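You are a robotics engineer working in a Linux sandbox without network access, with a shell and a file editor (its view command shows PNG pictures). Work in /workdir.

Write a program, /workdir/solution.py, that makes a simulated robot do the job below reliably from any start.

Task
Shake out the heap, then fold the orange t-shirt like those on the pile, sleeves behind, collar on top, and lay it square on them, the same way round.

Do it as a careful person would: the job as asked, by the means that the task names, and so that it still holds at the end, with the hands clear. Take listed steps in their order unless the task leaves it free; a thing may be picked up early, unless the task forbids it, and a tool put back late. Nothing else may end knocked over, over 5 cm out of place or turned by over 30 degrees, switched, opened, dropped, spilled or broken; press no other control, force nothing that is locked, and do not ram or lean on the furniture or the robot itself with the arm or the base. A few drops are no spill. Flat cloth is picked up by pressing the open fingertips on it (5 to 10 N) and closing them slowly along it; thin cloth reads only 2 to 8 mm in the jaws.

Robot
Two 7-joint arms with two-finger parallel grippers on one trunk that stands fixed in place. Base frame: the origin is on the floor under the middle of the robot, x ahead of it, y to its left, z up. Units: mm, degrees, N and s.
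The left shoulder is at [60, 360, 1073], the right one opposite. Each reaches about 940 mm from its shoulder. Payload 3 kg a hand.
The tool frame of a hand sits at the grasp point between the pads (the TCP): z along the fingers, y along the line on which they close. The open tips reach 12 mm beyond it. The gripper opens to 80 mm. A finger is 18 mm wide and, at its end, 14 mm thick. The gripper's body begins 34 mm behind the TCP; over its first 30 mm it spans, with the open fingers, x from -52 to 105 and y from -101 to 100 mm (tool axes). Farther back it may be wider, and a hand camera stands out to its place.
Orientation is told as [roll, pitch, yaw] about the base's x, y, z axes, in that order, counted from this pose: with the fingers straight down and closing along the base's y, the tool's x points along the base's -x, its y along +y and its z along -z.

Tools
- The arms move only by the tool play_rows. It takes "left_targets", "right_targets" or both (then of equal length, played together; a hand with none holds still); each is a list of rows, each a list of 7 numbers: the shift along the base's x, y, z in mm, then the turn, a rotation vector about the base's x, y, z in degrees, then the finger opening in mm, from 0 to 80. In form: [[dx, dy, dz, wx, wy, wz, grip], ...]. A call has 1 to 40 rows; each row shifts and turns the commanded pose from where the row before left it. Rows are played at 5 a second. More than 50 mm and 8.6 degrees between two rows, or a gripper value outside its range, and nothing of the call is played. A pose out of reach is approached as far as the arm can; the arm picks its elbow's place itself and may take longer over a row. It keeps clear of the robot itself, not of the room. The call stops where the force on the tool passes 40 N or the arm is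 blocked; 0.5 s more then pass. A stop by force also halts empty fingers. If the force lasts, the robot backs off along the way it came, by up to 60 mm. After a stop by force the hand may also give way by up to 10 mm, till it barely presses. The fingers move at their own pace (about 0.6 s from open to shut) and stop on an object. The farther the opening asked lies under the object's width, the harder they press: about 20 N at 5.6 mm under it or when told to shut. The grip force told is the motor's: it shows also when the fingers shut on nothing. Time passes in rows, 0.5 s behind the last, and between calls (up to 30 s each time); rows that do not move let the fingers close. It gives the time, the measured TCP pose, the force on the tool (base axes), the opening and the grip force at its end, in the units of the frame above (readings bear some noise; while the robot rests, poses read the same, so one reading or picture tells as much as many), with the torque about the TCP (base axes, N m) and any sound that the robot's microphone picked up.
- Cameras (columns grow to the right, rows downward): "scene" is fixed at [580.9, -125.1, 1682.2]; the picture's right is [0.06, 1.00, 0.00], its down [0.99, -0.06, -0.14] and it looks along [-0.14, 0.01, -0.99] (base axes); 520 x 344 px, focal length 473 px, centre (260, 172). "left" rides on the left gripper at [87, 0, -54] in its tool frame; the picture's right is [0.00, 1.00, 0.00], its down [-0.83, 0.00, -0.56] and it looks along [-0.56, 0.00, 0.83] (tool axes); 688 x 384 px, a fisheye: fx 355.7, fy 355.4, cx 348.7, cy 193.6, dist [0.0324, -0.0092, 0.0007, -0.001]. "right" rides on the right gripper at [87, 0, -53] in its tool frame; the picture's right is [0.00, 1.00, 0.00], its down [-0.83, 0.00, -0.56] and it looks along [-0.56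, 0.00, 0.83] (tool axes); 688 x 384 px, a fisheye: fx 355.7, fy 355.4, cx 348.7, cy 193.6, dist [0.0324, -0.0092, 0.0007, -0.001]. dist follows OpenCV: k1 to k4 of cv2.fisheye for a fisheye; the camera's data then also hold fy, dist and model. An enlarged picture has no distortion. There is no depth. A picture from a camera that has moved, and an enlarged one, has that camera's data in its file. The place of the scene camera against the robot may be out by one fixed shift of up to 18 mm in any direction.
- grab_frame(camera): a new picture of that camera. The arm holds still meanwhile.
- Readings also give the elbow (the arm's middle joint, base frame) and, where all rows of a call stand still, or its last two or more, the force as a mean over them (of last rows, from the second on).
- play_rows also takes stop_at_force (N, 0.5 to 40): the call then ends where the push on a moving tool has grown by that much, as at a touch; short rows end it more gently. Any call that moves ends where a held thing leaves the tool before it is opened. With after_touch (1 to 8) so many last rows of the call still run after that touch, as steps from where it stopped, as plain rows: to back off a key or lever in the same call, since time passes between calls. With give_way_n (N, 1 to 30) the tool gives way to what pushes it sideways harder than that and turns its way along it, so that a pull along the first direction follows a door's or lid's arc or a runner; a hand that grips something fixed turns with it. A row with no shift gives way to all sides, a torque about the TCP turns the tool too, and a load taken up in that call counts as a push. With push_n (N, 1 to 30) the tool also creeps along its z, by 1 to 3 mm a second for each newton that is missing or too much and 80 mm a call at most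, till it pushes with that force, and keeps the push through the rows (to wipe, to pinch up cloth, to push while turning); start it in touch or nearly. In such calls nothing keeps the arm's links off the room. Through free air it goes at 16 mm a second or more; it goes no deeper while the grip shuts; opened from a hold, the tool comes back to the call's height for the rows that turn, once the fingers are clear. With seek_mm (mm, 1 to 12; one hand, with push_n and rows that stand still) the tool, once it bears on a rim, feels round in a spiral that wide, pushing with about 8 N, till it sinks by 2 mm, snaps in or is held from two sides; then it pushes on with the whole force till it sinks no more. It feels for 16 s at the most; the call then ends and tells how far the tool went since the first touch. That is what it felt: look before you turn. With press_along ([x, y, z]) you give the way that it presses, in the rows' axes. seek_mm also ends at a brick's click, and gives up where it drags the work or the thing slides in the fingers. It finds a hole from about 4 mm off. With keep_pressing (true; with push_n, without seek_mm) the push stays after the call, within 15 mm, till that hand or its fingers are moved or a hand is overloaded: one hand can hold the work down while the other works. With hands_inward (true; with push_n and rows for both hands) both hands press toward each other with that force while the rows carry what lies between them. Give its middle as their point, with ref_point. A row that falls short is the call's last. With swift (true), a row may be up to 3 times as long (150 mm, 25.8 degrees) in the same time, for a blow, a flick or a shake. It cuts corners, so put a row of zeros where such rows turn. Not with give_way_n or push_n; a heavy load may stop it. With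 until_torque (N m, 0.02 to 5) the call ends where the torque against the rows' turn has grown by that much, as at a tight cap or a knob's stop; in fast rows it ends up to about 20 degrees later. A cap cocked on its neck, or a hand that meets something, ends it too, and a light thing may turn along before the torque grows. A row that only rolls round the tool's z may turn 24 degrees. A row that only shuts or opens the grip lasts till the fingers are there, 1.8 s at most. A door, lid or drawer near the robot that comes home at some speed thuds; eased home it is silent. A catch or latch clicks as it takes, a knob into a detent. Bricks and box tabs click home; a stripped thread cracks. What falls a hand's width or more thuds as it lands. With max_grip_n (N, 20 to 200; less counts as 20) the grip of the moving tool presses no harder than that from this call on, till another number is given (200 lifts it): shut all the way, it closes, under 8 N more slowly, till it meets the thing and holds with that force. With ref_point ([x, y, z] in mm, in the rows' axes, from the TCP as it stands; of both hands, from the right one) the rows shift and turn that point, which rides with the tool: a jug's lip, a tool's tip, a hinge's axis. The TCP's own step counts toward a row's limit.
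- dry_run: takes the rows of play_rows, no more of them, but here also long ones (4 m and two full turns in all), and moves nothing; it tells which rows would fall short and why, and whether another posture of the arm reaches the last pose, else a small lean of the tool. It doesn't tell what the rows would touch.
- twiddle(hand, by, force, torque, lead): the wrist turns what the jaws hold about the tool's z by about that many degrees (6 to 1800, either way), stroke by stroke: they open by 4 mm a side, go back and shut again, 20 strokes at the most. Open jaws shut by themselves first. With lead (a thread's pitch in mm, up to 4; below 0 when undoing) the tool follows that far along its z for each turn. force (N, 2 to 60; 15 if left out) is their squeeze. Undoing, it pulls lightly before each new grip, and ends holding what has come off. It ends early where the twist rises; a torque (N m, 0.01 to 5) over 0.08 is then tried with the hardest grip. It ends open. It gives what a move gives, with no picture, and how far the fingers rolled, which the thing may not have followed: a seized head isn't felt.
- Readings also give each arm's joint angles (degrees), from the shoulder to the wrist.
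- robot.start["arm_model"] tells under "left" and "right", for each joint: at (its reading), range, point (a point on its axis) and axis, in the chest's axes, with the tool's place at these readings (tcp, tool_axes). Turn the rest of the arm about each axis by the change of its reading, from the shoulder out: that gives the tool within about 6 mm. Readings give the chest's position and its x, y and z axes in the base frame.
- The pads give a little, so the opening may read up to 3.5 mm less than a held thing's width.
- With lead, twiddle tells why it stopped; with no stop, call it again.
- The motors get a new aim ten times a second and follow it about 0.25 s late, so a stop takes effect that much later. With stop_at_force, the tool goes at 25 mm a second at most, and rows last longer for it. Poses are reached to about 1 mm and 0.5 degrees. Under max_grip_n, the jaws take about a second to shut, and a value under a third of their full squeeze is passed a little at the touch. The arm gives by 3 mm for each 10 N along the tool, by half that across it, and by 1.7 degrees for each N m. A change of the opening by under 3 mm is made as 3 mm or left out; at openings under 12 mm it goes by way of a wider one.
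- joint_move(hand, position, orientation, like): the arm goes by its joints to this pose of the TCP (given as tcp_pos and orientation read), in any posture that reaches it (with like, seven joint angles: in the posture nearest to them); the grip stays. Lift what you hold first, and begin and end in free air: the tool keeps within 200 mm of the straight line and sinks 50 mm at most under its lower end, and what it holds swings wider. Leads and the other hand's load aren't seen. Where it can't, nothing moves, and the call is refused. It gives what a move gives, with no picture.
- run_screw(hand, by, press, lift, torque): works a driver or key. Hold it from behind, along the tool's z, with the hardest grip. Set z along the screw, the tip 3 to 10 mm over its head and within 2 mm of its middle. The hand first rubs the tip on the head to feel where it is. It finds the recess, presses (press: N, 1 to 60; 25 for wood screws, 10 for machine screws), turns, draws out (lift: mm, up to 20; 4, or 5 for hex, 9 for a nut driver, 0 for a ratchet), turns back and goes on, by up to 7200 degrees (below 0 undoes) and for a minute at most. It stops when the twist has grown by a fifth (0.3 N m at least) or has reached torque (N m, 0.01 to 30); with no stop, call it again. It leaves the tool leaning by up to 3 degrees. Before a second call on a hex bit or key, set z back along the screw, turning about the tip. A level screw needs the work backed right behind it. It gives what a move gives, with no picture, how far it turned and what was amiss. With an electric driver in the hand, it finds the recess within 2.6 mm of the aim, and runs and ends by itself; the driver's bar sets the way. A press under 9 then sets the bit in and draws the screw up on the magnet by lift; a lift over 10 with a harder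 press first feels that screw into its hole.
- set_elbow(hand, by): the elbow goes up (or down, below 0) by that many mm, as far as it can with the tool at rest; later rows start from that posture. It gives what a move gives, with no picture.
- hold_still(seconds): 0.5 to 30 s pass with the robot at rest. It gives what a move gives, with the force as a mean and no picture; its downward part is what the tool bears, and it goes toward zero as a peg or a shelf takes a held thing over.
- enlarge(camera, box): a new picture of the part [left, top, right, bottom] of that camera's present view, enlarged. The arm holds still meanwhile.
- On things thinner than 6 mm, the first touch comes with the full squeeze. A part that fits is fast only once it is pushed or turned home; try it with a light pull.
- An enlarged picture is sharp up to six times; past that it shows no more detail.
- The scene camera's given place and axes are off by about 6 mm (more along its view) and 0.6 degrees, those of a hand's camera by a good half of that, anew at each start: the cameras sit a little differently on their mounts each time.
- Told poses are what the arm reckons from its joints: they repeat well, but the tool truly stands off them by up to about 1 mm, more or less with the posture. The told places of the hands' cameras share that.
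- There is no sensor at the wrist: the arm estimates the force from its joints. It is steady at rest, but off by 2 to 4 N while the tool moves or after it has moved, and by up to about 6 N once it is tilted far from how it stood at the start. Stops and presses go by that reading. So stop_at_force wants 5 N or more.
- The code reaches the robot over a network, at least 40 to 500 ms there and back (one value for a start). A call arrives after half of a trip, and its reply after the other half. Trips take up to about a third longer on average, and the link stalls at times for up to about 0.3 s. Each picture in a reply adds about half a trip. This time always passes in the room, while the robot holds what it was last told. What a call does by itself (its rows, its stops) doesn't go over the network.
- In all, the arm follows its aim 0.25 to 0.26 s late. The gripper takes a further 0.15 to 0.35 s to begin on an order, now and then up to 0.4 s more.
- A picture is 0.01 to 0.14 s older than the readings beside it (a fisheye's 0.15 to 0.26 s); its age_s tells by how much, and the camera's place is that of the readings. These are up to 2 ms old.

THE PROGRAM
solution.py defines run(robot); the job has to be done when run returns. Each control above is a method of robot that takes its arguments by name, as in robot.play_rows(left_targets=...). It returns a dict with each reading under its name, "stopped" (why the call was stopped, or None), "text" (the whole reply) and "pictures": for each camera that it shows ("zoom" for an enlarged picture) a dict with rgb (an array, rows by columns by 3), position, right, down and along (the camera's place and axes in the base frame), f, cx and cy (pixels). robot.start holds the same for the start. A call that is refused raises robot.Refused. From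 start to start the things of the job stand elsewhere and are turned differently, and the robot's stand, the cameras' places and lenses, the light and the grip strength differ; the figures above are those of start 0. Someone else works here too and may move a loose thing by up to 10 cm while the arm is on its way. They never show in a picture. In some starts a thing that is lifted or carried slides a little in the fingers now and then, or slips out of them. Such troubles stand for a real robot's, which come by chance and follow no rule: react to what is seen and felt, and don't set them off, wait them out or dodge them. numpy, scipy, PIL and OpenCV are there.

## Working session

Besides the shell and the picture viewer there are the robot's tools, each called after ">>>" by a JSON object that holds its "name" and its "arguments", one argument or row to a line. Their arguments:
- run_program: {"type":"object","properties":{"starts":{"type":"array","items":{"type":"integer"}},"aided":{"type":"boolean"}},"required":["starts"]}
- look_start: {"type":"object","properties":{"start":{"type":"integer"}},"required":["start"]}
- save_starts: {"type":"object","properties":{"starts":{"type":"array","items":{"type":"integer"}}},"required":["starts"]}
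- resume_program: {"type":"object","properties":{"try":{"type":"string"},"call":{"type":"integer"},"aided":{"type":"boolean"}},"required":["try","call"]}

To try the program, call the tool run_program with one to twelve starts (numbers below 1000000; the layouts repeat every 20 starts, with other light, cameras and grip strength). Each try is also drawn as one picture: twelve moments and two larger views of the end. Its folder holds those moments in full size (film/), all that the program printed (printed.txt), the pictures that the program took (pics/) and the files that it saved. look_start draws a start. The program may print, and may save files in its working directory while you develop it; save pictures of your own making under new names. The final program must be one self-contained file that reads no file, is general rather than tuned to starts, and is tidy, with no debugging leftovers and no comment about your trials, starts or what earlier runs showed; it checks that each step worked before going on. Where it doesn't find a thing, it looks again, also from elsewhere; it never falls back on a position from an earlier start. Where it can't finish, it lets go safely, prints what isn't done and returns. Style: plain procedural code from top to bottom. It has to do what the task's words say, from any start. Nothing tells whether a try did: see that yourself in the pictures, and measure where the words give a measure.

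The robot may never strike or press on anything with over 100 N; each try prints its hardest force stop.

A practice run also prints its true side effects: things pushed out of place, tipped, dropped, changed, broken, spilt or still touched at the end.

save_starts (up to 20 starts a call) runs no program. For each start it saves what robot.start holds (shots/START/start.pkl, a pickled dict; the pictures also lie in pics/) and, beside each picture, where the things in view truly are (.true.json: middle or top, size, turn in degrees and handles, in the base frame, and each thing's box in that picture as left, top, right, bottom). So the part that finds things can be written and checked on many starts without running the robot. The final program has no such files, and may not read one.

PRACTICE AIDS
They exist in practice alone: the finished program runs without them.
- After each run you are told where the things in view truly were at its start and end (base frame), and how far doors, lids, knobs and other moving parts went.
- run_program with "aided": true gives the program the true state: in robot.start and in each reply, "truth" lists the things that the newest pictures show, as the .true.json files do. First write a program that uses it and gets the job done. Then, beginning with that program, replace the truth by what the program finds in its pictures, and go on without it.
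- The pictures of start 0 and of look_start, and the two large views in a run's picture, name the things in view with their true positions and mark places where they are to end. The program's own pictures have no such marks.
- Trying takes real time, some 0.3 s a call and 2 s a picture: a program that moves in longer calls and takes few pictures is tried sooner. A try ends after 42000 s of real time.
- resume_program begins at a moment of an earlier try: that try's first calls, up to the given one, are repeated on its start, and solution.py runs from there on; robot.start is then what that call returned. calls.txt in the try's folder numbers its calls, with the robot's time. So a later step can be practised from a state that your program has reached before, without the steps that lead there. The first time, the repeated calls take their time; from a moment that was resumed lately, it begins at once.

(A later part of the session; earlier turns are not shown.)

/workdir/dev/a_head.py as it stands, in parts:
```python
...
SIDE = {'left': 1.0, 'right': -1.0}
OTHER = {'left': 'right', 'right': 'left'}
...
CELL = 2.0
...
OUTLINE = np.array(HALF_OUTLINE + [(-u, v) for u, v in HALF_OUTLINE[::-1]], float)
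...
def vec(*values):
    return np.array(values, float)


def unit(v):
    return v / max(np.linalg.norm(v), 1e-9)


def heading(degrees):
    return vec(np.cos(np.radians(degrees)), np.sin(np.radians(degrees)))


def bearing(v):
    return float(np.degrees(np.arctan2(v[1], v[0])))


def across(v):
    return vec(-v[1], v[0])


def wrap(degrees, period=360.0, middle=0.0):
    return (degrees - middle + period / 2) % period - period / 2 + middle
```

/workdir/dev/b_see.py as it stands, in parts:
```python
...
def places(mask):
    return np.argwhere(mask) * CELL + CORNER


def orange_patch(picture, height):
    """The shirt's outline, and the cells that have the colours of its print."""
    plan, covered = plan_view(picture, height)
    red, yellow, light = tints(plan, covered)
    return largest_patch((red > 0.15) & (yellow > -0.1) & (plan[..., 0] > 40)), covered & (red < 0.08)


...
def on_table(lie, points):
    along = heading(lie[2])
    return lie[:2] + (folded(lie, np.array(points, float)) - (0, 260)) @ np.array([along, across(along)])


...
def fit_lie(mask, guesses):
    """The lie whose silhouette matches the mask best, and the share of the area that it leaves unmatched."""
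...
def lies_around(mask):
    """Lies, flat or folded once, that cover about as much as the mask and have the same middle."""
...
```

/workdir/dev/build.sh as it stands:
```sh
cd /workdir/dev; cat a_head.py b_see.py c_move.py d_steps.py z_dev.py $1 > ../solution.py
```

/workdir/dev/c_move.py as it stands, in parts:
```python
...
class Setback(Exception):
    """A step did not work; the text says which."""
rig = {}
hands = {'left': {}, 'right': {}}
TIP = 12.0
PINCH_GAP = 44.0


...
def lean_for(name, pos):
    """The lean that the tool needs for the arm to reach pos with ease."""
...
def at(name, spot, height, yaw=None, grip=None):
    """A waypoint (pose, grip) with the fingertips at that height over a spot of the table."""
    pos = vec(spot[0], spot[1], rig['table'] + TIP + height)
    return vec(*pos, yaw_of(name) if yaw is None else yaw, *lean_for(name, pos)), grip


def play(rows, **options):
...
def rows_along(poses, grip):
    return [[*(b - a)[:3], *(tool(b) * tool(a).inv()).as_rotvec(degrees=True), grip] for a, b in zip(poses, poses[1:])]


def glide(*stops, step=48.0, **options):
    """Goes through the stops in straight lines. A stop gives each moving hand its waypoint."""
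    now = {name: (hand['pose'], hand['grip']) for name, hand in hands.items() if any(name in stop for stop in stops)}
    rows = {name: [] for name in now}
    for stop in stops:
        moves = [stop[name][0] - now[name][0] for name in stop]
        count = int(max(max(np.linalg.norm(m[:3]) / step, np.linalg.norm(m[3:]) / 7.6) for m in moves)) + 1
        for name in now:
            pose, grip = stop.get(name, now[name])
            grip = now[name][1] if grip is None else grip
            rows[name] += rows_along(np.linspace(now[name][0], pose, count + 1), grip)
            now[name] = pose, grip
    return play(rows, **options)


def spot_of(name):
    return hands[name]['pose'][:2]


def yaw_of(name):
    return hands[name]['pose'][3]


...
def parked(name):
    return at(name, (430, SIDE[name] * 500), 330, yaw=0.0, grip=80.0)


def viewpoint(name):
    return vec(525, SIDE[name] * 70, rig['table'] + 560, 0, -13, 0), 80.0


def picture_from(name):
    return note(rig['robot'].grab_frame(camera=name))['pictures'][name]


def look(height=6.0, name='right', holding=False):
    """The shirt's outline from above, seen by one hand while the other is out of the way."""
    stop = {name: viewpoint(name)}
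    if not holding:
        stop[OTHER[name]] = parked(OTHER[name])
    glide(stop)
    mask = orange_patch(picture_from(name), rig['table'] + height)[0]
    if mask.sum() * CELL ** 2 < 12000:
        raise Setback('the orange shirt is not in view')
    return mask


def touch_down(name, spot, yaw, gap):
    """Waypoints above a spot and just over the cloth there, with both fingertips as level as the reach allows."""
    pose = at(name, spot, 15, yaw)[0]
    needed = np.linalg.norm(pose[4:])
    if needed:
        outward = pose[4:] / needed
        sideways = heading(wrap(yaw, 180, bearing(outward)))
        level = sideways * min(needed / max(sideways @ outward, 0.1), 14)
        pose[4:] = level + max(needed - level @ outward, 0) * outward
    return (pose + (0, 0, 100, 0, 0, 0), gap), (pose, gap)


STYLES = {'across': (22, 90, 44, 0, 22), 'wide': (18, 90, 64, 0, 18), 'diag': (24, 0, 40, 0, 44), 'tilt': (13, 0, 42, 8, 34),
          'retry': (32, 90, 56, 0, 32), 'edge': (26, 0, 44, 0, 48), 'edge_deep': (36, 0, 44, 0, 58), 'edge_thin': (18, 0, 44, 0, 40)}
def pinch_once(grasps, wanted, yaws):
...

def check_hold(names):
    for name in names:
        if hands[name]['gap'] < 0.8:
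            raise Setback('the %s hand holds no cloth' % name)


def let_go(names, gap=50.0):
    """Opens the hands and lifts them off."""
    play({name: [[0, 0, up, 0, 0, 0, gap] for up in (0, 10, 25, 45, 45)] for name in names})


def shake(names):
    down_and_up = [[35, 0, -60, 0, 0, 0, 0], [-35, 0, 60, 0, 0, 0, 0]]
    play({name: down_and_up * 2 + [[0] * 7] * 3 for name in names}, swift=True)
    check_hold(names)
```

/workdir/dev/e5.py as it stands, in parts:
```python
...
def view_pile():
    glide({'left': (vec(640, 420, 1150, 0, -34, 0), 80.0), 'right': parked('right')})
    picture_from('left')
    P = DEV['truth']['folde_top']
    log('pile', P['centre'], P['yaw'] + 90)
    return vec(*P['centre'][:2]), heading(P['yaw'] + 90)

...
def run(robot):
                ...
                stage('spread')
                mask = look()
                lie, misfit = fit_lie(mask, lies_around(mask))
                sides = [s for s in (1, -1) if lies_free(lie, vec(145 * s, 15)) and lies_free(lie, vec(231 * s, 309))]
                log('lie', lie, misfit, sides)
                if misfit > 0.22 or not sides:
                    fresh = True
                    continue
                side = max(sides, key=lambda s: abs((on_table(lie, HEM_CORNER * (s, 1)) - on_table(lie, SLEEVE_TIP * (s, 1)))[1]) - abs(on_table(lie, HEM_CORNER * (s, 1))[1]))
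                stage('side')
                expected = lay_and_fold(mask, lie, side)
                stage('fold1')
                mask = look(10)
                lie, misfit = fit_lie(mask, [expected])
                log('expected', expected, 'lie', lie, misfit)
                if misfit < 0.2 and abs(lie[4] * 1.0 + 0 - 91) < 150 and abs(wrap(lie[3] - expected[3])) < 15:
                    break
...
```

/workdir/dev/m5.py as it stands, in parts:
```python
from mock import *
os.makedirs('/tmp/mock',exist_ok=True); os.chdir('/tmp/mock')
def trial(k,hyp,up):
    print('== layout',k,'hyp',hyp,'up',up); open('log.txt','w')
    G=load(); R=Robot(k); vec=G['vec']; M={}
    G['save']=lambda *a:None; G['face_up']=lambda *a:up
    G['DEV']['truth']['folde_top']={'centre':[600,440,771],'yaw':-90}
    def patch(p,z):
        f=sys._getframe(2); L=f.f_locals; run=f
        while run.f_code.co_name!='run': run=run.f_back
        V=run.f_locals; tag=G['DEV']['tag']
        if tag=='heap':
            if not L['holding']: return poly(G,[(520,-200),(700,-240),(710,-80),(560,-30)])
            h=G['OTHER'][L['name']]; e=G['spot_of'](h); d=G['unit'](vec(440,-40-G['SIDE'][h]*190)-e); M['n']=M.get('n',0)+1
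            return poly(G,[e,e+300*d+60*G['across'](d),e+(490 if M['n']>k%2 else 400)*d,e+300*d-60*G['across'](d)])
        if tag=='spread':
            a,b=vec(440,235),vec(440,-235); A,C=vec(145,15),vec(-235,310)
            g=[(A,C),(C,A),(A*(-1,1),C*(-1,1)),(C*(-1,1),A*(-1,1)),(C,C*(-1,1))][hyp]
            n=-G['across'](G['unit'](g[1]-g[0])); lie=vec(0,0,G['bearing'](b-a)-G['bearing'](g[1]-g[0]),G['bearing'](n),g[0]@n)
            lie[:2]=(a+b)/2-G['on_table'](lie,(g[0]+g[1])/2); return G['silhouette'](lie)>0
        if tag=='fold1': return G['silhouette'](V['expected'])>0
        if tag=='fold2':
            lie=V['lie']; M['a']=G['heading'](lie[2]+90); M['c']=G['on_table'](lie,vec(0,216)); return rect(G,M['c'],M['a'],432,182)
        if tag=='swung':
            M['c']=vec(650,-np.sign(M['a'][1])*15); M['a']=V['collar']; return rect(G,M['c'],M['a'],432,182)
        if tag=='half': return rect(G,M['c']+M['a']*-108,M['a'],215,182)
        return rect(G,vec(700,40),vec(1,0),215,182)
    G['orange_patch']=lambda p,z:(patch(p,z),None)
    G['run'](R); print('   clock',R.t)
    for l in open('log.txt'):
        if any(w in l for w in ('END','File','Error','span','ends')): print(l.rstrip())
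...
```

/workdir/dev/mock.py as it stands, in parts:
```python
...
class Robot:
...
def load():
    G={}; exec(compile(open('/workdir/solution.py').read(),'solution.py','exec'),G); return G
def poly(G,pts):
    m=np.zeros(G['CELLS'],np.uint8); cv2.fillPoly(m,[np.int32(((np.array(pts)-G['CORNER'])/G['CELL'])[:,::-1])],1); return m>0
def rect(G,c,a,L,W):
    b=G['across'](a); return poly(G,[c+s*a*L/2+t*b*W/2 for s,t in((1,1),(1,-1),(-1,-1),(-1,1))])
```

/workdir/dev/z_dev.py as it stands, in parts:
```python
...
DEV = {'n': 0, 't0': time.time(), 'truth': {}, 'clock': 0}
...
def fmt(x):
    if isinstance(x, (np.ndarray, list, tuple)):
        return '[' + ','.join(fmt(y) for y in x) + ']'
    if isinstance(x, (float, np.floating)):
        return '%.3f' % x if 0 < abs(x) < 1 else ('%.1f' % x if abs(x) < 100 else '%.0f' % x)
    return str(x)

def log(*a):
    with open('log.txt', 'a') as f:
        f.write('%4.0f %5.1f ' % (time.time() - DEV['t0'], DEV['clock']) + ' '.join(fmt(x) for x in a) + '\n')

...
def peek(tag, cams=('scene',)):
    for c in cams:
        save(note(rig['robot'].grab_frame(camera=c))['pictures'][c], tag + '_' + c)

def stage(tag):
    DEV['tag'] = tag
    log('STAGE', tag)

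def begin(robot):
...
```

```bash
cd /workdir/dev; mkdir -p old5; cp c_move.py d_steps.py z_dev.py old5/
python3 - <<'E'
s=open('c_move.py').read()
a=s.index("def glide("); b=s.index("def spot_of")
s=s[:a]+'''def glide(*stops, step=48.0, **options):
    """Goes through the stops in straight lines. A stop gives each moving hand its waypoint."""
    now = {name: (hand['pose'], hand['grip']) for name, hand in hands.items() if any(name in stop for stop in stops)}
    rows = {name: [] for name in now}
    swift = step > 50
    for stop in stops:
        moves = [stop[name][0] - now[name][0] for name in stop]
        count = int(max(max(np.linalg.norm(m[:3]) / step, np.linalg.norm(m[3:]) / (14 if swift else 7.6)) for m in moves)) + 1
        for name in now:
            pose, grip = stop.get(name, now[name])
            grip = now[name][1] if grip is None else grip
            rows[name] += rows_along(np.linspace(now[name][0], pose, count + 1), grip) + [[0] * 6 + [grip]] * swift
            now[name] = pose, grip
    return play(rows, **options, **({'swift': True} if swift else {}))


'''+s[b:]
a=s.index("def look("); b=s.index("def touch_down")
s=s[:a]+'''def outline_from(name, height):
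    mask, rig['pale'] = orange_patch(picture_from(name), rig['table'] + height)
    if mask.sum() * CELL ** 2 < 12000:
        raise Setback('the orange shirt is not in view')
    return mask


def look(height=6.0):
    """The shirt's outline from above, seen by the right hand while the left is out of the way."""
    glide({'right': viewpoint('right'), 'left': parked('left')}, step=SWIFT)
    return outline_from('right', height)


'''+s[b:]
a=s.index("STYLES ="); b=s.index("def check_hold")
s=s[:a]+'''def pinch_once(grasps, inset, gap, yaws, force, meanwhile={}, turn=0):
    above, down = dict(meanwhile), {}
    for name, (tip, inward) in grasps.items():
        above[name], down[name] = touch_down(name, tip + inset * inward, wrap(bearing(inward) + turn, 180, yaws[name]), gap)
        hands[name]['depth'] = inset
    if any(np.linalg.norm(above[name][0][:2] - spot_of(name)) > 40 for name in above):
        glide(above, step=SWIFT)
    glide(down)
    openings = np.r_[np.linspace(gap, 0, int(gap / DEV['close']) + 1), 0, 0]
    play({name: [[0, 0, 0, 0, 0, 0, g] for g in openings] for name in grasps}, push_n=force)
    play({name: [[0, 0, 8, 0, 0, 0, 0], [0, 0, 10, 0, 0, 0, 0]] for name in grasps})
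    log('PINCH', DEV['tag'], inset, gap, force, *[(name[0], hands[name]['gap']) for name in grasps])
    peek('pinch', list(grasps))


def pinch(grasps, swing=0.0, yaws=None, meanwhile={}, inset=22.0, gap=44.0, turn=0):
    """Picks up cloth. A grasp is (tip, inward): a point of the outline and the way into the cloth from it."""
    yaws = yaws or {name: -SIDE[name] * 50 - swing / 2 for name in grasps}
    pinch_once(grasps, inset, gap, yaws, 7, meanwhile, turn)
    for deeper, wider, force in ((4, 0, 11), (12, 20, 9)):
        missed = {name: grasps[name] for name in grasps if hands[name]['gap'] < 0.8}
        if missed:
            play({name: [[0, 0, 5, 0, 0, 0, gap + wider]] * 3 for name in missed})
            pinch_once(missed, inset + deeper, gap + wider, yaws, force, {}, turn)
    check_hold(grasps)


'''+s[b:]
s=s.replace("PINCH_GAP = 44.0\n","SWIFT = 90.0\n")
s=s.replace('''def let_go(names, gap=50.0):
    """Opens the hands and lifts them off."""
    play({name: [[0, 0, up, 0, 0, 0, gap] for up in (0, 10, 25, 45, 45)] for name in names})''','''def let_go(names, gap=40.0):
    """Opens the hands and lifts them off."""
    play({name: [[0, 0, up, 0, 0, 0, gap] for up in (0, 10, 25, 45, 45)] for name in names})''')
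open('c_move.py','w').write(s)
E
cat > d_steps.py <<'E'

# ---------------------------------------------------------------- shaking out

WIDTH = 182.0
HEM_CORNER, SLEEVE_TIP, PRINT = vec(160, 0), vec(253, 314), vec(0, 272)
RIDGE = 18.0


def tip_toward(mask, score, radius=50):
    """The point of the mask that scores highest, and the way into the cloth from it."""
    points = places(mask)
    tip = points[np.argsort(score(points))[-4:]].mean(0)
    return tip, unit(points[np.linalg.norm(points - tip, axis=1) < radius].mean(0) - tip)


def trail_out():
    """Lifts the shirt by the right hand, shakes it and draws it out on the table, lowest point first."""
    start, end = vec(470, 190), vec(770, -425)
    glide({'right': at('right', spot_of('right'), 250)}, {'right': at('right', start, 570, yaw=0.0)})
    shake(['right'])
    peek('hang1', ['scene'])
    glide({'right': at('right', end, 45), 'left': viewpoint('left')})
    check_hold(['right'])


def chord_swing(direction=90):
    return wrap(direction - bearing(spot_of('left') - spot_of('right')))


def shake_out():
    """Takes the shirt by two opposite ends, shakes it and lays it down."""
    mask = look(20)
    middle = places(mask).mean(0)
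    tip, inward = tip_toward(mask, lambda points: np.linalg.norm(points - middle, axis=1))
    for enough in (445, 425, 400, 380):
        pinch({'right': (tip, inward)}, meanwhile={'left': parked('left')})
        trail_out()
        tip, inward = tip_toward(outline_from('left', 8), lambda points: np.linalg.norm(points - spot_of('right'), axis=1))
        length = np.linalg.norm(tip - spot_of('right'))
        log('rope', length)
        if length > enough:
            break
        let_go(['right'])
    else:
        raise Setback('the shirt does not hang out to its full length')
    pinch({'left': (tip, inward)}, swing=-25)
    span = np.linalg.norm(spot_of('left') - spot_of('right')) + 10
    yaws = {name: yaw_of(name) + chord_swing() for name in hands}

    def pair(x, height, slack=0.0):
        return {name: at(name, (x, SIDE[name] * (span - slack) / 2 - 20), height, yaw=yaws[name]) for name in hands}

    glide({name: at(name, spot_of(name), 150) for name in hands}, pair(700, 420))
    shake(hands)
    glide(pair(850, 370), pair(850, 330), pair(470, 30), pair(440, 10, 8))
    check_hold(hands)
    let_go(hands)


def lies_free(lie, point):
    """Whether no distant part of the shirt lies on or under this point of it."""
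    normal = heading(lie[3])
    beyond = point @ normal - lie[4]
    twin = point - 2 * beyond * normal
    return abs(beyond) < 45 or cv2.pointPolygonTest(OUTLINE.astype(np.float32), tuple(map(float, twin)), True) < -15


def front_is_up(mask, lie):
    """Whether the part of the shirt that is not folded over lies front up, going by the print."""
    inner = cv2.erode(mask.astype(np.uint8), np.ones((9, 9), np.uint8)) > 0
    near = np.linalg.norm(places(inner & rig['pale']) - on_table(lie, PRINT), axis=1) < 75
    log('print cells', near.sum())
    return (near.sum() > 25) != (PRINT @ heading(lie[3]) > lie[4])


def side_grasps(mask, lie, side):
    """Grasps for the hem's corner and the sleeve's tip on one side, set on the outline as it is seen."""
    grasps = []
    for corner, inner in ((HEM_CORNER, (120, 40)), (SLEEVE_TIP, (198, 302))):
        expected = on_table(lie, corner * (side, 1))
        outward = unit(expected - on_table(lie, vec(*inner) * (side, 1)))
        grasps.append(tip_toward(mask, lambda points: (points - expected) @ outward - 0.4 * np.linalg.norm(points - expected, axis=1), 40))
    sleeve_hand = 'left' if grasps[1][0][1] > grasps[0][0][1] else 'right'
    return {OTHER[sleeve_hand]: grasps[0], sleeve_hand: grasps[1]}, sleeve_hand


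def lay_flat(mask, lie, side):
    """Hangs the shirt from one side, shakes it and lays it down front up."""
    grasps, sleeve_hand = side_grasps(mask, lie, side)
    hem_hand, sense = OTHER[sleeve_hand], SIDE[sleeve_hand]
    way = side * sense * (1 if front_is_up(mask, lie) else -1)
    pinch(grasps, swing=wrap(90 - bearing(grasps['left'][0] - grasps['right'][0])))
    holds = {hem_hand: HEM_CORNER + hands[hem_hand]['depth'] * heading(135), sleeve_hand: SLEEVE_TIP + hands[sleeve_hand]['depth'] * heading(192)}
    tilt, reach = holds[sleeve_hand] - holds[hem_hand] + (0, 6)
    swing, drop = chord_swing(), holds[sleeve_hand][0] + SLEEVE_TIP[0]
    log('way', way, 'sense', sense, 'swing', swing)
    yaws = {name: yaw_of(name) + swing for name in hands}
    middle = (spot_of('left') + spot_of('right')) / 2
    half = np.hypot(tilt, reach) / 2 * heading(90 - swing / 2)

    def pair(x, height):
        """The sleeve's hand at x and height; the hem's hand is lower, or on the table behind it."""
        below = np.clip(height - 14, 0, tilt)
        y = -25 + sense * (reach / 2 - 50)
        return {sleeve_hand: at(sleeve_hand, (x, y), height, yaw=yaws[sleeve_hand]),
                hem_hand: at(hem_hand, (x - way * (tilt - below), y - sense * reach), height - below, yaw=yaws[hem_hand])}

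    first, last = (385, 875) if way > 0 else (890, 385)
    glide({name: at(name, middle + SIDE[name] * half, 260, yaw=yaws[name] - swing / 2) for name in hands}, pair(630 - way * 130, drop + 60))
    shake(hands)
    glide(pair(first, drop + 40), pair(first, drop + 8), pair(last - way * (tilt + 5), tilt + 14), pair(last, 14))
    check_hold(hands)
    let_go(hands)


# ---------------------------------------------------------------- folding

def box_of(mask, along):
    """Middle, lengthwise direction (the one nearer to along), length and width of the mask's box."""
    points = places(mask).astype(np.float32)
    turn = wrap(cv2.minAreaRect(points)[2], 90, bearing(along))
    axes = np.array([heading(turn), across(heading(turn))])
    low, high = np.percentile(points @ axes.T, [0.3, 99.7], axis=0)
    return (low + high) / 2 @ axes, axes[0], *(high - low + 3)


def end_of(mask, middle, outward):
    offsets = places(mask) - middle
    return middle + outward * (offsets @ outward)[np.abs(offsets @ across(outward)) < 4].max()


def leaning(waypoint, lean):
    return waypoint[0] + (0, 0, 0, 0, *lean), waypoint[1]


def fold_sides(mask, point, collar):
    """Hangs the shirt from the lengthwise line through the point and lays it down with both sides underneath."""
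    collar_hand = 'left' if collar[1] > 0 else 'right'
    sense = SIDE[collar_hand]
    grasps = {collar_hand: (end_of(mask, point, collar), -collar), OTHER[collar_hand]: (end_of(mask, point, -collar), collar)}
    goal = heading(sense * 58)
    pinch(grasps, swing=wrap(bearing(goal) - bearing(collar)), inset=24.0, gap=DEV['gap'])
    swing = chord_swing(bearing(sense * goal))
    half = np.linalg.norm(spot_of('left') - spot_of('right')) / 2 + 3
    yaws = {name: yaw_of(name) + swing for name in hands}
    forward = -sense * across(goal)
    edge = vec(645, -45) - 10 * goal - WIDTH / 2 * forward

    def pair(ahead, height, lean=0.0):
        return {name: leaning(at(name, edge + ahead * forward + SIDE[name] * sense * half * goal, height, yaw=yaws[name]), lean * forward) for name in hands}

    flap = SLEEVE_TIP[0] - WIDTH / 2
    top = WIDTH - RIDGE + DEV['top']
    first = WIDTH - DEV['slope'] * (flap + 10)
    glide({name: at(name, spot_of(name) + 60 * forward, 200) for name in hands}, pair(first, top + flap + 60))
    shake(hands)
    peek('hang2', ['scene', 'left', 'right'])
    glide(pair(first, top + flap + 10), pair(WIDTH - 6, top), step=30)
    peek('turn2', ['scene'])
    glide(pair(25, 26, DEV['lean']), pair(DEV['end'], 14, DEV['lean']), step=30)
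    check_hold(hands)
    let_go(hands, 30.0)
    return goal


def drape(ends, yaws, collar, length, base, lean):
    """Lays what hangs from the hands down behind them, so that they end at these spots."""
    def stop(back, height, lean=0.0):
        return {name: leaning(at(name, ends[name] + back * collar, base + height, yaw=yaws[name]), lean * collar) for name in ends}

    glide(stop(1.06 * length, length + 40))
    play({name: [[0] * 7] * 4 for name in ends})
    peek('hang3', ['scene'] + list(ends))
    glide(stop(1.06 * length, length - 10), stop(25, 30, lean), stop(0, 18, lean), step=30)
    check_hold(ends)


def fold_in_half(mask, collar, goal, peel):
    """Lifts the strip by the middle of both its edges and lays it down double, collar on top."""
    middle, collar, length, width = box_of(mask, collar)
    crease = middle + (DEV['crease'] - length / 2) * collar
    outward = {name: SIDE[name] * across(collar) for name in hands}
    grasps = {name: (end_of(mask, crease, outward[name]), -outward[name]) for name in hands}
    yaws = {name: bearing(collar) - SIDE[name] * 90 for name in hands}
    glide({name: at(name, grasps[name][0] + 90 * outward[name], 200, yaws[name], 44.0) for name in hands}, step=SWIFT)
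    pinch(grasps, yaws=yaws, inset=20.0)
    half = np.linalg.norm(spot_of('left') - spot_of('right')) / 2 + 2
    crease = (spot_of('left') + spot_of('right')) / 2 + peel * collar
    swing = wrap(bearing(goal) - bearing(collar))
    glide(*[{name: at(name, crease + SIDE[name] * half * heading(bearing(collar) + 90 + share * swing), 200 + 70 * min(3 * share, 1), yaws[name] + share * swing)
             for name in hands} for share in (0, 0.33, 0.67, 1)], step=35)
    ends = {name: vec(665, 0) - 106 * goal + SIDE[name] * half * across(goal) for name in hands}
    drape(ends, {name: yaws[name] + swing for name in hands}, goal, 213, 0, DEV['lean'])


def part_hands():
    apart = unit(spot_of('left') - spot_of('right')) * 110
    glide({name: at(name, spot_of(name) + SIDE[name] * apart, 220) for name in hands})
E
cat > e6.py <<'E'

def view_pile():
    glide({'left': (vec(640, 420, 1150, 0, -34, 0), 80.0), 'right': parked('right')}, step=SWIFT)
    picture_from('left')
    P = DEV['truth']['folde_top']
    log('pile', P['centre'], P['yaw'] + 90)
    return vec(*P['centre'][:2]), heading(P['yaw'] + 90)

def carry(tip, inward, inset, turn, collar, pile, way):
    swing = wrap(bearing(way) - bearing(collar))
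    pinch({'left': (tip, inward)}, swing=swing, inset=inset, turn=turn, meanwhile={'right': parked('right')})
    glide({'left': at('left', spot_of('left') + DEV['peel'] * collar, 200)}, {'left': at('left', spot_of('left') + DEV['peel'] * collar, 300)}, step=35)
    drape({'left': pile - 100 * way}, {'left': yaw_of('left') + swing}, way, 213, 44, DEV['lean'])
    let_go(['left'], 30.0)

def trailer(collar, pile, way, lift):
    let_go(['right'], 30.0)
    glide({'right': at('right', spot_of('right') - 150 * across(collar), 220)})
    reach = 190.0
    d0, d1 = heading(bearing(collar) + 145), heading(bearing(way) + 145)
    g0, g1 = spot_of('left') - reach * d0, pile - 100 * way + 71 * across(way) - reach * d1
    size = np.linalg.norm(g1 - g0)
    stops = []
    for t in np.linspace(0, 1, 13)[1:]:
        g = (2*t**3 - 3*t**2 + 1) * g0 + (t**3 - 2*t**2 + t) * size * d0 + (3*t**2 - 2*t**3) * g1 + (t**3 - t**2) * size * d1
        d = unit((6*t**2 - 6*t) * (g0 - g1) + (3*t**2 - 4*t + 1) * size * d0 + (3*t**2 - 2*t) * size * d1)
        stops.append({'left': at('left', g + reach * d, 44 + 18 + lift * min(1, 5 * (1 - t)), yaw_of('left') + wrap(bearing(d) - bearing(d0)))})
    glide(*stops, step=30)
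    check_hold(['left'])
    let_go(['left'], 30.0)

def run(robot):
    begin(robot)
    v = DEV['v']
    DEV.update(close=(8.7, 5.5)[v // 2 % 2], gap=(44.0, 60.0)[v // 3 % 2], slope=(1.0, 1.3)[v % 2], top=(6, -10, 20)[v % 3], lean=(0, 16)[v // 4 % 2],
               end=(0, -10)[v // 6 % 2], crease=207, peel=(0, 150)[v // 5 % 2])
    mode = ('middle', 'single', 'trailer', 'middle', 'single', 'middle90', 'single', 'middle90', 'trailer', 'middle', 'trailer', 'single')[v % 12]
    log('variant', v, mode, *[k + '=' + str(DEV[k]) for k in ('close', 'gap', 'slope', 'top', 'lean', 'end', 'peel')])
    try:
        stage('pile')
        pile, way = view_pile()
        fresh, lays = True, 0
        while True:
            if DEV['clock'] > (140 if fresh else 200): raise Setback('out of time')
            try:
                if fresh:
                    stage('heap')
                    shake_out()
                stage('spread')
                mask = look()
                lie, misfit = fit_lie(mask, lies_around(mask))
                flat, flat_misfit = fit_lie(mask, [l for l in lies_around(mask) if l[4] == 400])
                up = front_is_up(mask, flat)
                sides = [s for s in (1, -1) if lies_free(lie, vec(145 * s, 15)) and lies_free(lie, vec(231 * s, 309))]
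                log('lie', lie, misfit, sides, 'flat', flat_misfit, up)
                if up and flat_misfit < (0.11 if DEV['clock'] < 160 else 0.16):
                    break
                fresh = misfit > 0.24 or not sides
                if fresh:
                    continue
                ends = {s: (on_table(lie, HEM_CORNER * (s, 1)), on_table(lie, SLEEVE_TIP * (s, 1))) for s in sides}
                side = max(sides, key=lambda s: abs((ends[s][0] - ends[s][1])[1]) - 2 * max(ends[s][0][0], ends[s][1][0], 750))
                stage('side')
                lay_flat(mask, lie, side)
            except Setback as e:
                log('SETBACK', str(e))
                let_go(hands)
                fresh = DEV['tag'] == 'heap'
        stage('sides')
        side = -np.sign(heading(flat[2])[0])
        collar = fold_sides(mask, on_table(flat, vec(side * WIDTH / 2, 210)), heading(flat[2] + 90))
        stage('strip')
        mask = look(12)
        middle, collar, length, width = box_of(mask, collar)
        log('strip', middle, bearing(collar), length, width, 'fill', mask.sum() * 4 / length / width)
        stage('half')
        if mode == 'single':
            carry(middle + (DEV['crease'] - length / 2) * collar, across(collar), 0.0, 0, collar, pile, way)
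        elif mode == 'trailer':
            goal = heading(-35)
            fold_in_half(mask, collar, goal, DEV['peel'])
            peek('packet', ['scene'])
            trailer(goal, pile, way, 30)
        else:
            fold_in_half(mask, collar, heading(0), DEV['peel'])
            let_go(hands, 30.0)
            part_hands()
            stage('packet')
            mask = look(20)
            middle, collar, length, width = box_of(mask, heading(0))
            log('packet', middle, bearing(collar), length, width, 'fill', mask.sum() * 4 / length / width)
            stage('carry')
            DEV['peel'] = 150
            carry(end_of(mask, middle, -collar), collar, *((16.0, 0) if mode == 'middle' else (14.0, 90)), collar, pile, way)
        stage('placed')
        view_pile()
        t = DEV['truth']['small']
        log('result', *[str(k) + '=' + fmt(t[k]) for k in t if k in ('centre', 'size', 'yaw', 'top_z')])
        glide({'left': (vec(450, 250, 1000, 35, 8, 6), 80.0)}, step=SWIFT)
        picture_from('left')
        print('done', v)
    except Exception as e:
        log('END', traceback.format_exc()[-600:])
        print('gave up', v, DEV.get('tag'), str(e)[:80])
        try:
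            let_go(hands); stage('end'); look()
        except Exception as e:
            log('END2', str(e))
E
cat > m6.py <<'E'
from mock import *
os.makedirs('/tmp/mock',exist_ok=True); os.chdir('/tmp/mock')
def trial(k,hyp,up):
    print('== layout',k,'hyp',hyp,'up',up); open('log.txt','w')
    G=load(); R=Robot(k); vec=G['vec']; M={}
    G['save']=lambda *a:None; G['front_is_up']=lambda *a:up or M.get('s',0)>1
    P=[t for t in __import__('json').load(open(f'/workdir/shots/{k}/pics/000_scene.true.json')) if 0] if 0 else None
    G['DEV']['truth']['folde_top']={'centre':[(570,640)[k%2],(390,460)[k//2%2],771],'yaw':-90+(27,-29,0)[k%3]}; G['DEV']['truth']['small']={}
    def patch(p,z):
        f=sys._getframe(2); run=f
        while run.f_code.co_name!='run': run=run.f_back
        V=run.f_locals; tag=G['DEV']['tag']
        if tag=='heap':
            if f.f_locals['name']=='right': return poly(G,[(520,-200),(700,-240),(710,-80),(560,-30)])
            e=G['spot_of']('right'); d=G['unit'](vec(470,190)-e); M['n']=M.get('n',0)+1
            return poly(G,[e,e+300*d+60*G['across'](d),e+(490 if M['n']>k%2 else 400)*d,e+300*d-60*G['across'](d)])
        if tag=='spread':
            M['s']=M.get('s',0)+1
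            if M['s']>1: return G['silhouette'](vec(635,-25+(44,-44)[hyp%2],(0,180)[hyp%2],0,400))>0
            a,b=vec(440,215),vec(440,-255); A,C=vec(145,15),vec(-235,310)
            g=[(A,C),(C,A),(A*(-1,1),C*(-1,1)),(C*(-1,1),A*(-1,1)),(C,C*(-1,1))][hyp]
            n=-G['across'](G['unit'](g[1]-g[0])); lie=vec(0,0,G['bearing'](b-a)-G['bearing'](g[1]-g[0]),G['bearing'](n),g[0]@n)
            lie[:2]=(a+b)/2-G['on_table'](lie,(g[0]+g[1])/2); return G['silhouette'](lie)>0
        if tag=='strip': return rect(G,vec(645,-45),V['collar'],432,182)
        return rect(G,vec(665,0),vec(1,0),215,182)
    G['orange_patch']=lambda p,z:(patch(p,z),None)
    G['run'](R); print('   clock',R.t)
    for l in open('log.txt'):
        if any(w in l for w in ('END','File','Error','way ')): print(l.rstrip())
for a in [(0,0,0),(1,1,0),(2,2,0),(3,3,1),(4,4,1),(5,0,1),(8,1,1),(10,0,0)]: trial(*a)
E
sh build.sh e6.py; time python3 m6.py
```

```text
== layout 0 hyp 0 up 0
  !! t=97 pinch_once<pinch<fold_in_half miss 0 near 12 low 899  [578. -16. 865.] [699. -93. 865.]
  !! t=98 pinch_once<pinch<fold_in_half miss 0 near 12 low 799  [578. -16. 765.] [699. -93. 765.]
  !! t=100 pinch_once<pinch<fold_in_half miss 0 near 12 low 789  [578. -16. 755.] [699. -93. 755.]
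done 0
   clock 143.0
   1  52.6 way -1.0 sense -1.0 swing -67.3
== layout 1 hyp 1 up 0
done 1
   clock 140.2
   2  74.8 way -1.0 sense 1.0 swing 68.2
== layout 2 hyp 2 up 0
  !! t=99 pinch_once<pinch<fold_in_half miss 0 near 12 low 899  [578. -16. 865.] [699. -93. 865.]
  !! t=101 pinch_once<pinch<fold_in_half miss 0 near 12 low 799  [578. -16. 765.] [699. -93. 765.]
  !! t=104 pinch_once<pinch<fold_in_half miss 0 near 12 low 789  [578. -16. 755.] [699. -93. 755.]
done 2
   clock 133.80000000000007
   2  54.4 way -1.0 sense -1.0 swing -67.9
== layout 3 hyp 3 up 1
done 3
   clock 170.80000000000007
   2  77.4 way 1.0 sense 1.0 swing 67.5
== layout 4 hyp 4 up 1
done 4
   clock 118.40000000000005
   1  52.8 way 1.0 sense 1.0 swing -72.7
== layout 5 hyp 0 up 1
  !! t=119 pinch_once<pinch<fold_in_half miss 0 near 11 low 899  [578. -16. 865.] [699. -93. 865.]
  !! t=121 pinch_once<pinch<fold_in_half miss 0 near 11 low 799  [578. -16. 765.] [699. -93. 765.]
  !! t=123 pinch_once<pinch<fold_in_half miss 0 near 11 low 789  [578. -16. 755.] [699. -93. 755.]
done 5
   clock 166.20000000000007
   2  74.4 way 1.0 sense -1.0 swing -67.3
== layout 8 hyp 1 up 1
done 8
   clock 129.60000000000008
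   1  53.2 way 1.0 sense 1.0 swing 68.2
== layout 10 hyp 0 up 0
  !! t=100 pinch_once<pinch<fold_in_half miss 0 near 12 low 899  [578. -16. 865.] [699. -93. 865.]
  !! t=101 pinch_once<pinch<fold_in_half miss 0 near 12 low 799  [578. -16. 765.] [699. -93. 765.]
  !! t=104 pinch_once<pinch<fold_in_half miss 0 near 12 low 789  [578. -16. 755.] [699. -93. 755.]
done 10
   clock 133.80000000000004
   2  54.4 way -1.0 sense -1.0 swing -67.3
real	0m25.309s
user	0m24.613s
sys	0m0.428s
```

```bash
cd /workdir/dev; python3 - <<'E'
s=open('c_move.py').read()
s=s.replace("""    return vec(*pos, yaw_of(name) if yaw is None else yaw, *lean_for(name, pos)), grip""","""    yaw = yaw_of(name) if yaw is None else yaw
    return vec(*pos, yaw, *(lean_for(name, pos) + hands[name]['nod'] * heading(yaw))), grip""")
s=s.replace("hands = {'left': {}, 'right': {}}","hands = {'left': {'nod': 0.0}, 'right': {'nod': 0.0}}")
s=s.replace("""    needed = np.linalg.norm(pose[4:])
    if needed:""","""    needed = np.linalg.norm(pose[4:])
    if needed and not hands[name]['nod']:""")
open('c_move.py','w').write(s)
s=open('d_steps.py').read()
s=s.replace("""    glide({name: at(name, grasps[name][0] + 90""","""    for hand in hands.values():
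        hand['nod'] = 7.0
    glide({name: at(name, grasps[name][0] + 90""")
s=s.replace("""goal, 213, 0, DEV['lean'])
""","""goal, 213, 0, DEV['lean'])
    for hand in hands.values():
        hand['nod'] = 0.0
""")
open('d_steps.py','w').write(s)
E
sh build.sh e6.py; python3 m6.py | grep -v way | head -20
```

```text
== layout 0 hyp 0 up 0
done 0
   clock 143.0
== layout 1 hyp 1 up 0
done 1
   clock 140.2
== layout 2 hyp 2 up 0
done 2
   clock 133.80000000000007
== layout 3 hyp 3 up 1
done 3
   clock 170.80000000000007
== layout 4 hyp 4 up 1
done 4
   clock 118.40000000000005
== layout 5 hyp 0 up 1
done 5
   clock 166.20000000000007
== layout 8 hyp 1 up 1
done 8
```

>>> {"name": "run_program", "arguments": {
  "starts": [0,1,2,3,4,5,6,7,8,9,10,11],
  "aided": true
}}

```text
start 0: the program ran to its end; ended at 288 s after 123 calls; force stops 0; side effects: none; picture: runs/011_start0/film.png
truly, at the start (base frame, mm): small t-shirt middle [612.0, -149.0, 772.0], its own corners (two of the hem, then the upper outer ends) [[691.0, -145.0, 741.0], [619.0, -154.0, 741.0], [563.0, -51.0, 741.0], [667.0, -226.0, 741.0]], the middle of its top edge [528.0, -127.0, 745.0], 20% lying open; folded t-shirt middle [594.0, 464.0, 771.0], turned -66.0 degrees; folded t-shirt middle [606.0, 460.0, 750.0], turned -69.0 degrees
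truly, at the end (base frame, mm): small t-shirt middle [608.0, 472.0, 805.0], its own corners (two of the hem, then the upper outer ends) [[660.0, 525.0, 792.0], [682.0, 479.0, 783.0], [687.0, 506.0, 782.0], [657.0, 487.0, 823.0]], the middle of its top edge [711.0, 493.0, 800.0], 23% lying open; folded t-shirt middle [594.0, 464.0, 771.0], turned -66.0 degrees; folded t-shirt middle [606.0, 460.0, 750.0], turned -69.0 degrees
done 0

start 1: the program ran to its end; ended at 239 s after 92 calls; force stops 0; side effects: none; picture: runs/011_start1/film.png
truly, at the start (base frame, mm): small t-shirt middle [615.0, -153.0, 775.0], its own corners (two of the hem, then the upper outer ends) [[608.0, -197.0, 741.0], [588.0, -147.0, 742.0], [606.0, -37.0, 741.0], [673.0, -193.0, 741.0]], the middle of its top edge [616.0, -124.0, 797.0], 18% lying open; folded t-shirt middle [597.0, 464.0, 771.0], turned -119.0 degrees; folded t-shirt middle [601.0, 456.0, 750.0], turned -121.0 degrees
truly, at the end (base frame, mm): small t-shirt middle [661.0, -29.0, 745.0], its own corners (two of the hem, then the upper outer ends) [[618.0, -228.0, 742.0], [787.0, -220.0, 741.0], [900.0, 98.0, 745.0], [411.0, 48.0, 751.0]], the middle of its top edge [648.0, 163.0, 742.0], 89% lying open; folded t-shirt middle [597.0, 464.0, 771.0], turned -119.0 degrees; folded t-shirt middle [601.0, 456.0, 750.0], turned -121.0 degrees
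gave up 1 side out of time

start 2: the program ran to its end; ended at 217 s after 88 calls; force stops 0; side effects: none; picture: runs/011_start2/film.png
truly, at the start (base frame, mm): small t-shirt middle [612.0, -149.0, 772.0], its own corners (two of the hem, then the upper outer ends) [[691.0, -145.0, 741.0], [619.0, -154.0, 741.0], [563.0, -51.0, 741.0], [667.0, -226.0, 741.0]], the middle of its top edge [528.0, -127.0, 745.0], 20% lying open
truly, at the end (base frame, mm): small t-shirt middle [558.0, -24.0, 750.0], its own corners (two of the hem, then the upper outer ends) [[474.0, -237.0, 774.0], [716.0, -197.0, 753.0], [754.0, 71.0, 755.0], [438.0, 68.0, 741.0]], the middle of its top edge [556.0, 104.0, 742.0], 68% lying open; folded t-shirt middle [650.0, 445.0, 771.0], turned -92.0 degrees; folded t-shirt middle [660.0, 435.0, 750.0], turned -95.0 degrees
gave up 2 side out of time

start 3: the program ran to its end; ended at 220 s after 96 calls; force stops 0; side effects: none; picture: runs/011_start3/film.png
truly, at the start (base frame, mm): small t-shirt middle [612.0, -149.0, 772.0], its own corners (two of the hem, then the upper outer ends) [[691.0, -145.0, 741.0], [619.0, -154.0, 741.0], [563.0, -51.0, 741.0], [667.0, -226.0, 741.0]], the middle of its top edge [528.0, -127.0, 745.0], 20% lying open
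truly, at the end (base frame, mm): small t-shirt middle [582.0, -10.0, 748.0], its own corners (two of the hem, then the upper outer ends) [[641.0, 182.0, 742.0], [454.0, 175.0, 743.0], [390.0, -115.0, 687.0], [821.0, -114.0, 747.0]], the middle of its top edge [577.0, -122.0, 742.0], 74% lying open; folded t-shirt middle [632.0, 390.0, 771.0], turned -58.0 degrees; folded t-shirt middle [644.0, 386.0, 750.0], turned -60.0 degrees
gave up 3 side out of time

start 4: the program ran to its end; ended at 210 s after 101 calls; force stops 13, the hardest at 95 N; side effects: none; picture: runs/011_start4/film.png
truly, at the start (base frame, mm): small t-shirt middle [615.0, -127.0, 775.0], its own corners (two of the hem, then the upper outer ends) [[622.0, -83.0, 741.0], [642.0, -133.0, 742.0], [624.0, -243.0, 741.0], [557.0, -87.0, 741.0]], the middle of its top edge [614.0, -157.0, 796.0], 18% lying open
truly, at the end (base frame, mm): small t-shirt middle [551.0, -60.0, 745.0], its own corners (two of the hem, then the upper outer ends) [[485.0, -222.0, 761.0], [591.0, -260.0, 742.0], [806.0, -39.0, 743.0], [381.0, 72.0, 679.0]], the middle of its top edge [592.0, 95.0, 742.0], 67% lying open; folded t-shirt middle [624.0, 480.0, 771.0], turned -109.0 degrees; folded t-shirt middle [630.0, 471.0, 750.0], turned -111.0 degrees
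gave up 4 side out of time

start 5: the program ran to its end; ended at 213 s after 97 calls; force stops 8, the hardest at 123 N; side effects: none; picture: runs/011_start5/film.png
truly, at the start (base frame, mm): small t-shirt middle [618.0, -131.0, 772.0], its own corners (two of the hem, then the upper outer ends) [[539.0, -136.0, 741.0], [611.0, -127.0, 741.0], [667.0, -229.0, 741.0], [563.0, -54.0, 741.0]], the middle of its top edge [702.0, -153.0, 745.0], 21% lying open
truly, at the end (base frame, mm): small t-shirt middle [570.0, -8.0, 745.0], its own corners (two of the hem, then the upper outer ends) [[622.0, 194.0, 742.0], [419.0, 172.0, 742.0], [376.0, -82.0, 702.0], [816.0, -87.0, 745.0]], the middle of its top edge [577.0, -190.0, 742.0], 79% lying open; folded t-shirt middle [629.0, 476.0, 771.0], turned -108.0 degrees; folded t-shirt middle [636.0, 467.0, 750.0], turned -111.0 degrees
gave up 5 side out of time

start 6: the program ran to its end; ended at 246 s after 111 calls; force stops 2, the hardest at 58 N; side effects: none; picture: runs/011_start6/film.png
truly, at the start (base frame, mm): small t-shirt middle [615.0, -127.0, 775.0], its own corners (two of the hem, then the upper outer ends) [[622.0, -83.0, 741.0], [642.0, -133.0, 742.0], [624.0, -243.0, 741.0], [557.0, -87.0, 741.0]], the middle of its top edge [614.0, -157.0, 796.0], 18% lying open; folded t-shirt middle [630.0, 390.0, 771.0], turned -65.0 degrees; folded t-shirt middle [642.0, 386.0, 750.0], turned -67.0 degrees
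truly, at the end (base frame, mm): small t-shirt middle [634.0, 380.0, 801.0], its own corners (two of the hem, then the upper outer ends) [[674.0, 495.0, 784.0], [715.0, 397.0, 796.0], [645.0, 439.0, 808.0], [698.0, 352.0, 810.0]], the middle of its top edge [729.0, 404.0, 783.0], 24% lying open; folded t-shirt middle [630.0, 390.0, 771.0], turned -65.0 degrees; folded t-shirt middle [642.0, 386.0, 750.0], turned -67.0 degrees
done 6

start 7: the program ran to its end; ended at 188 s after 73 calls; force stops 0; side effects: none; picture: runs/011_start7/film.png
truly, at the start (base frame, mm): small t-shirt middle [618.0, -131.0, 772.0], its own corners (two of the hem, then the upper outer ends) [[539.0, -135.0, 741.0], [611.0, -126.0, 741.0], [667.0, -229.0, 741.0], [563.0, -54.0, 741.0]], the middle of its top edge [702.0, -153.0, 745.0], 21% lying open
truly, at the end (base frame, mm): small t-shirt middle [551.0, -2.0, 744.0], its own corners (two of the hem, then the upper outer ends) [[577.0, 147.0, 742.0], [491.0, 162.0, 750.0], [387.0, -114.0, 660.0], [808.0, -63.0, 743.0]], the middle of its top edge [570.0, -181.0, 742.0], 73% lying open; folded t-shirt middle [643.0, 456.0, 771.0], turned -111.0 degrees; folded t-shirt middle [648.0, 448.0, 750.0], turned -113.0 degrees
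gave up 7 spread out of time

start 8: the program ran to its end; ended at 208 s after 103 calls; force stops 13, the hardest at 109 N; side effects: none; picture: runs/011_start8/film.png
truly, at the start (base frame, mm): small t-shirt middle [615.0, -127.0, 775.0], its own corners (two of the hem, then the upper outer ends) [[622.0, -83.0, 741.0], [642.0, -133.0, 742.0], [624.0, -243.0, 741.0], [557.0, -87.0, 741.0]], the middle of its top edge [614.0, -156.0, 796.0], 18% lying open; folded t-shirt middle [625.0, 437.0, 771.0], turned -63.0 degrees; folded t-shirt middle [637.0, 431.0, 750.0], turned -65.0 degrees
truly, at the end (base frame, mm): small t-shirt middle [669.0, -5.0, 746.0], its own corners (two of the hem, then the upper outer ends) [[811.0, 197.0, 747.0], [562.0, 199.0, 745.0], [420.0, -69.0, 746.0], [901.0, -125.0, 750.0]], the middle of its top edge [647.0, -181.0, 742.0], 84% lying open; folded t-shirt middle [625.0, 437.0, 771.0], turned -63.0 degrees; folded t-shirt middle [637.0, 431.0, 750.0], turned -65.0 degrees
gave up 8 side out of time

start 9: the program ran to its end; ended at 229 s after 103 calls; force stops 0; side effects: none; picture: runs/011_start9/film.png
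truly, at the start (base frame, mm): small t-shirt middle [615.0, -153.0, 775.0], its own corners (two of the hem, then the upper outer ends) [[608.0, -197.0, 741.0], [588.0, -147.0, 742.0], [605.0, -38.0, 741.0], [673.0, -193.0, 741.0]], the middle of its top edge [616.0, -124.0, 797.0], 18% lying open; folded t-shirt middle [593.0, 415.0, 771.0], turned -99.0 degrees; folded t-shirt middle [602.0, 400.0, 750.0], turned -101.0 degrees
truly, at the end (base frame, mm): small t-shirt middle [716.0, 6.0, 750.0], its own corners (two of the hem, then the upper outer ends) [[777.0, -234.0, 747.0], [610.0, -164.0, 748.0], [677.0, 88.0, 741.0], [806.0, 102.0, 771.0]], the middle of its top edge [717.0, 132.0, 744.0], 69% lying open; folded t-shirt middle [593.0, 415.0, 771.0], turned -99.0 degrees; folded t-shirt middle [602.0, 400.0, 750.0], turned -101.0 degrees
gave up 9 side out of time

start 10: the program ran to its end; ended at 211 s after 82 calls; force stops 4, the hardest at 106 N; side effects: none; picture: runs/011_start10/film.png
truly, at the start (base frame, mm): small t-shirt middle [615.0, -127.0, 775.0], its own corners (two of the hem, then the upper outer ends) [[622.0, -83.0, 741.0], [642.0, -133.0, 742.0], [624.0, -243.0, 741.0], [557.0, -87.0, 741.0]], the middle of its top edge [614.0, -156.0, 796.0], 18% lying open; folded t-shirt middle [621.0, 396.0, 771.0], turned -69.0 degrees; folded t-shirt middle [634.0, 394.0, 750.0], turned -72.0 degrees
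truly, at the end (base frame, mm): small t-shirt middle [664.0, -18.0, 745.0], its own corners (two of the hem, then the upper outer ends) [[817.0, 194.0, 752.0], [573.0, 133.0, 742.0], [413.0, -110.0, 745.0], [896.0, -117.0, 748.0]], the middle of its top edge [654.0, -204.0, 742.0], 85% lying open; folded t-shirt middle [621.0, 396.0, 771.0], turned -69.0 degrees; folded t-shirt middle [634.0, 394.0, 750.0], turned -72.0 degrees
gave up 10 side out of time

start 11: the program ran to its end; ended at 224 s after 102 calls; force stops 0; side effects: none; picture: runs/011_start11/film.png
truly, at the start (base frame, mm): small t-shirt middle [618.0, -131.0, 772.0], its own corners (two of the hem, then the upper outer ends) [[539.0, -135.0, 741.0], [611.0, -126.0, 741.0], [667.0, -229.0, 741.0], [563.0, -54.0, 741.0]], the middle of its top edge [702.0, -153.0, 745.0], 21% lying open; folded t-shirt middle [563.0, 382.0, 771.0], turned -92.0 degrees; folded t-shirt middle [574.0, 372.0, 750.0], turned -94.0 degrees
truly, at the end (base frame, mm): small t-shirt middle [691.0, -19.0, 748.0], its own corners (two of the hem, then the upper outer ends) [[791.0, 187.0, 744.0], [568.0, 203.0, 742.0], [462.0, -125.0, 754.0], [920.0, -125.0, 741.0]], the middle of its top edge [705.0, -201.0, 763.0], 82% lying open; folded t-shirt middle [563.0, 382.0, 771.0], turned -92.0 degrees; folded t-shirt middle [574.0, 372.0, 750.0], turned -94.0 degrees
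gave up 11 side out of time
```

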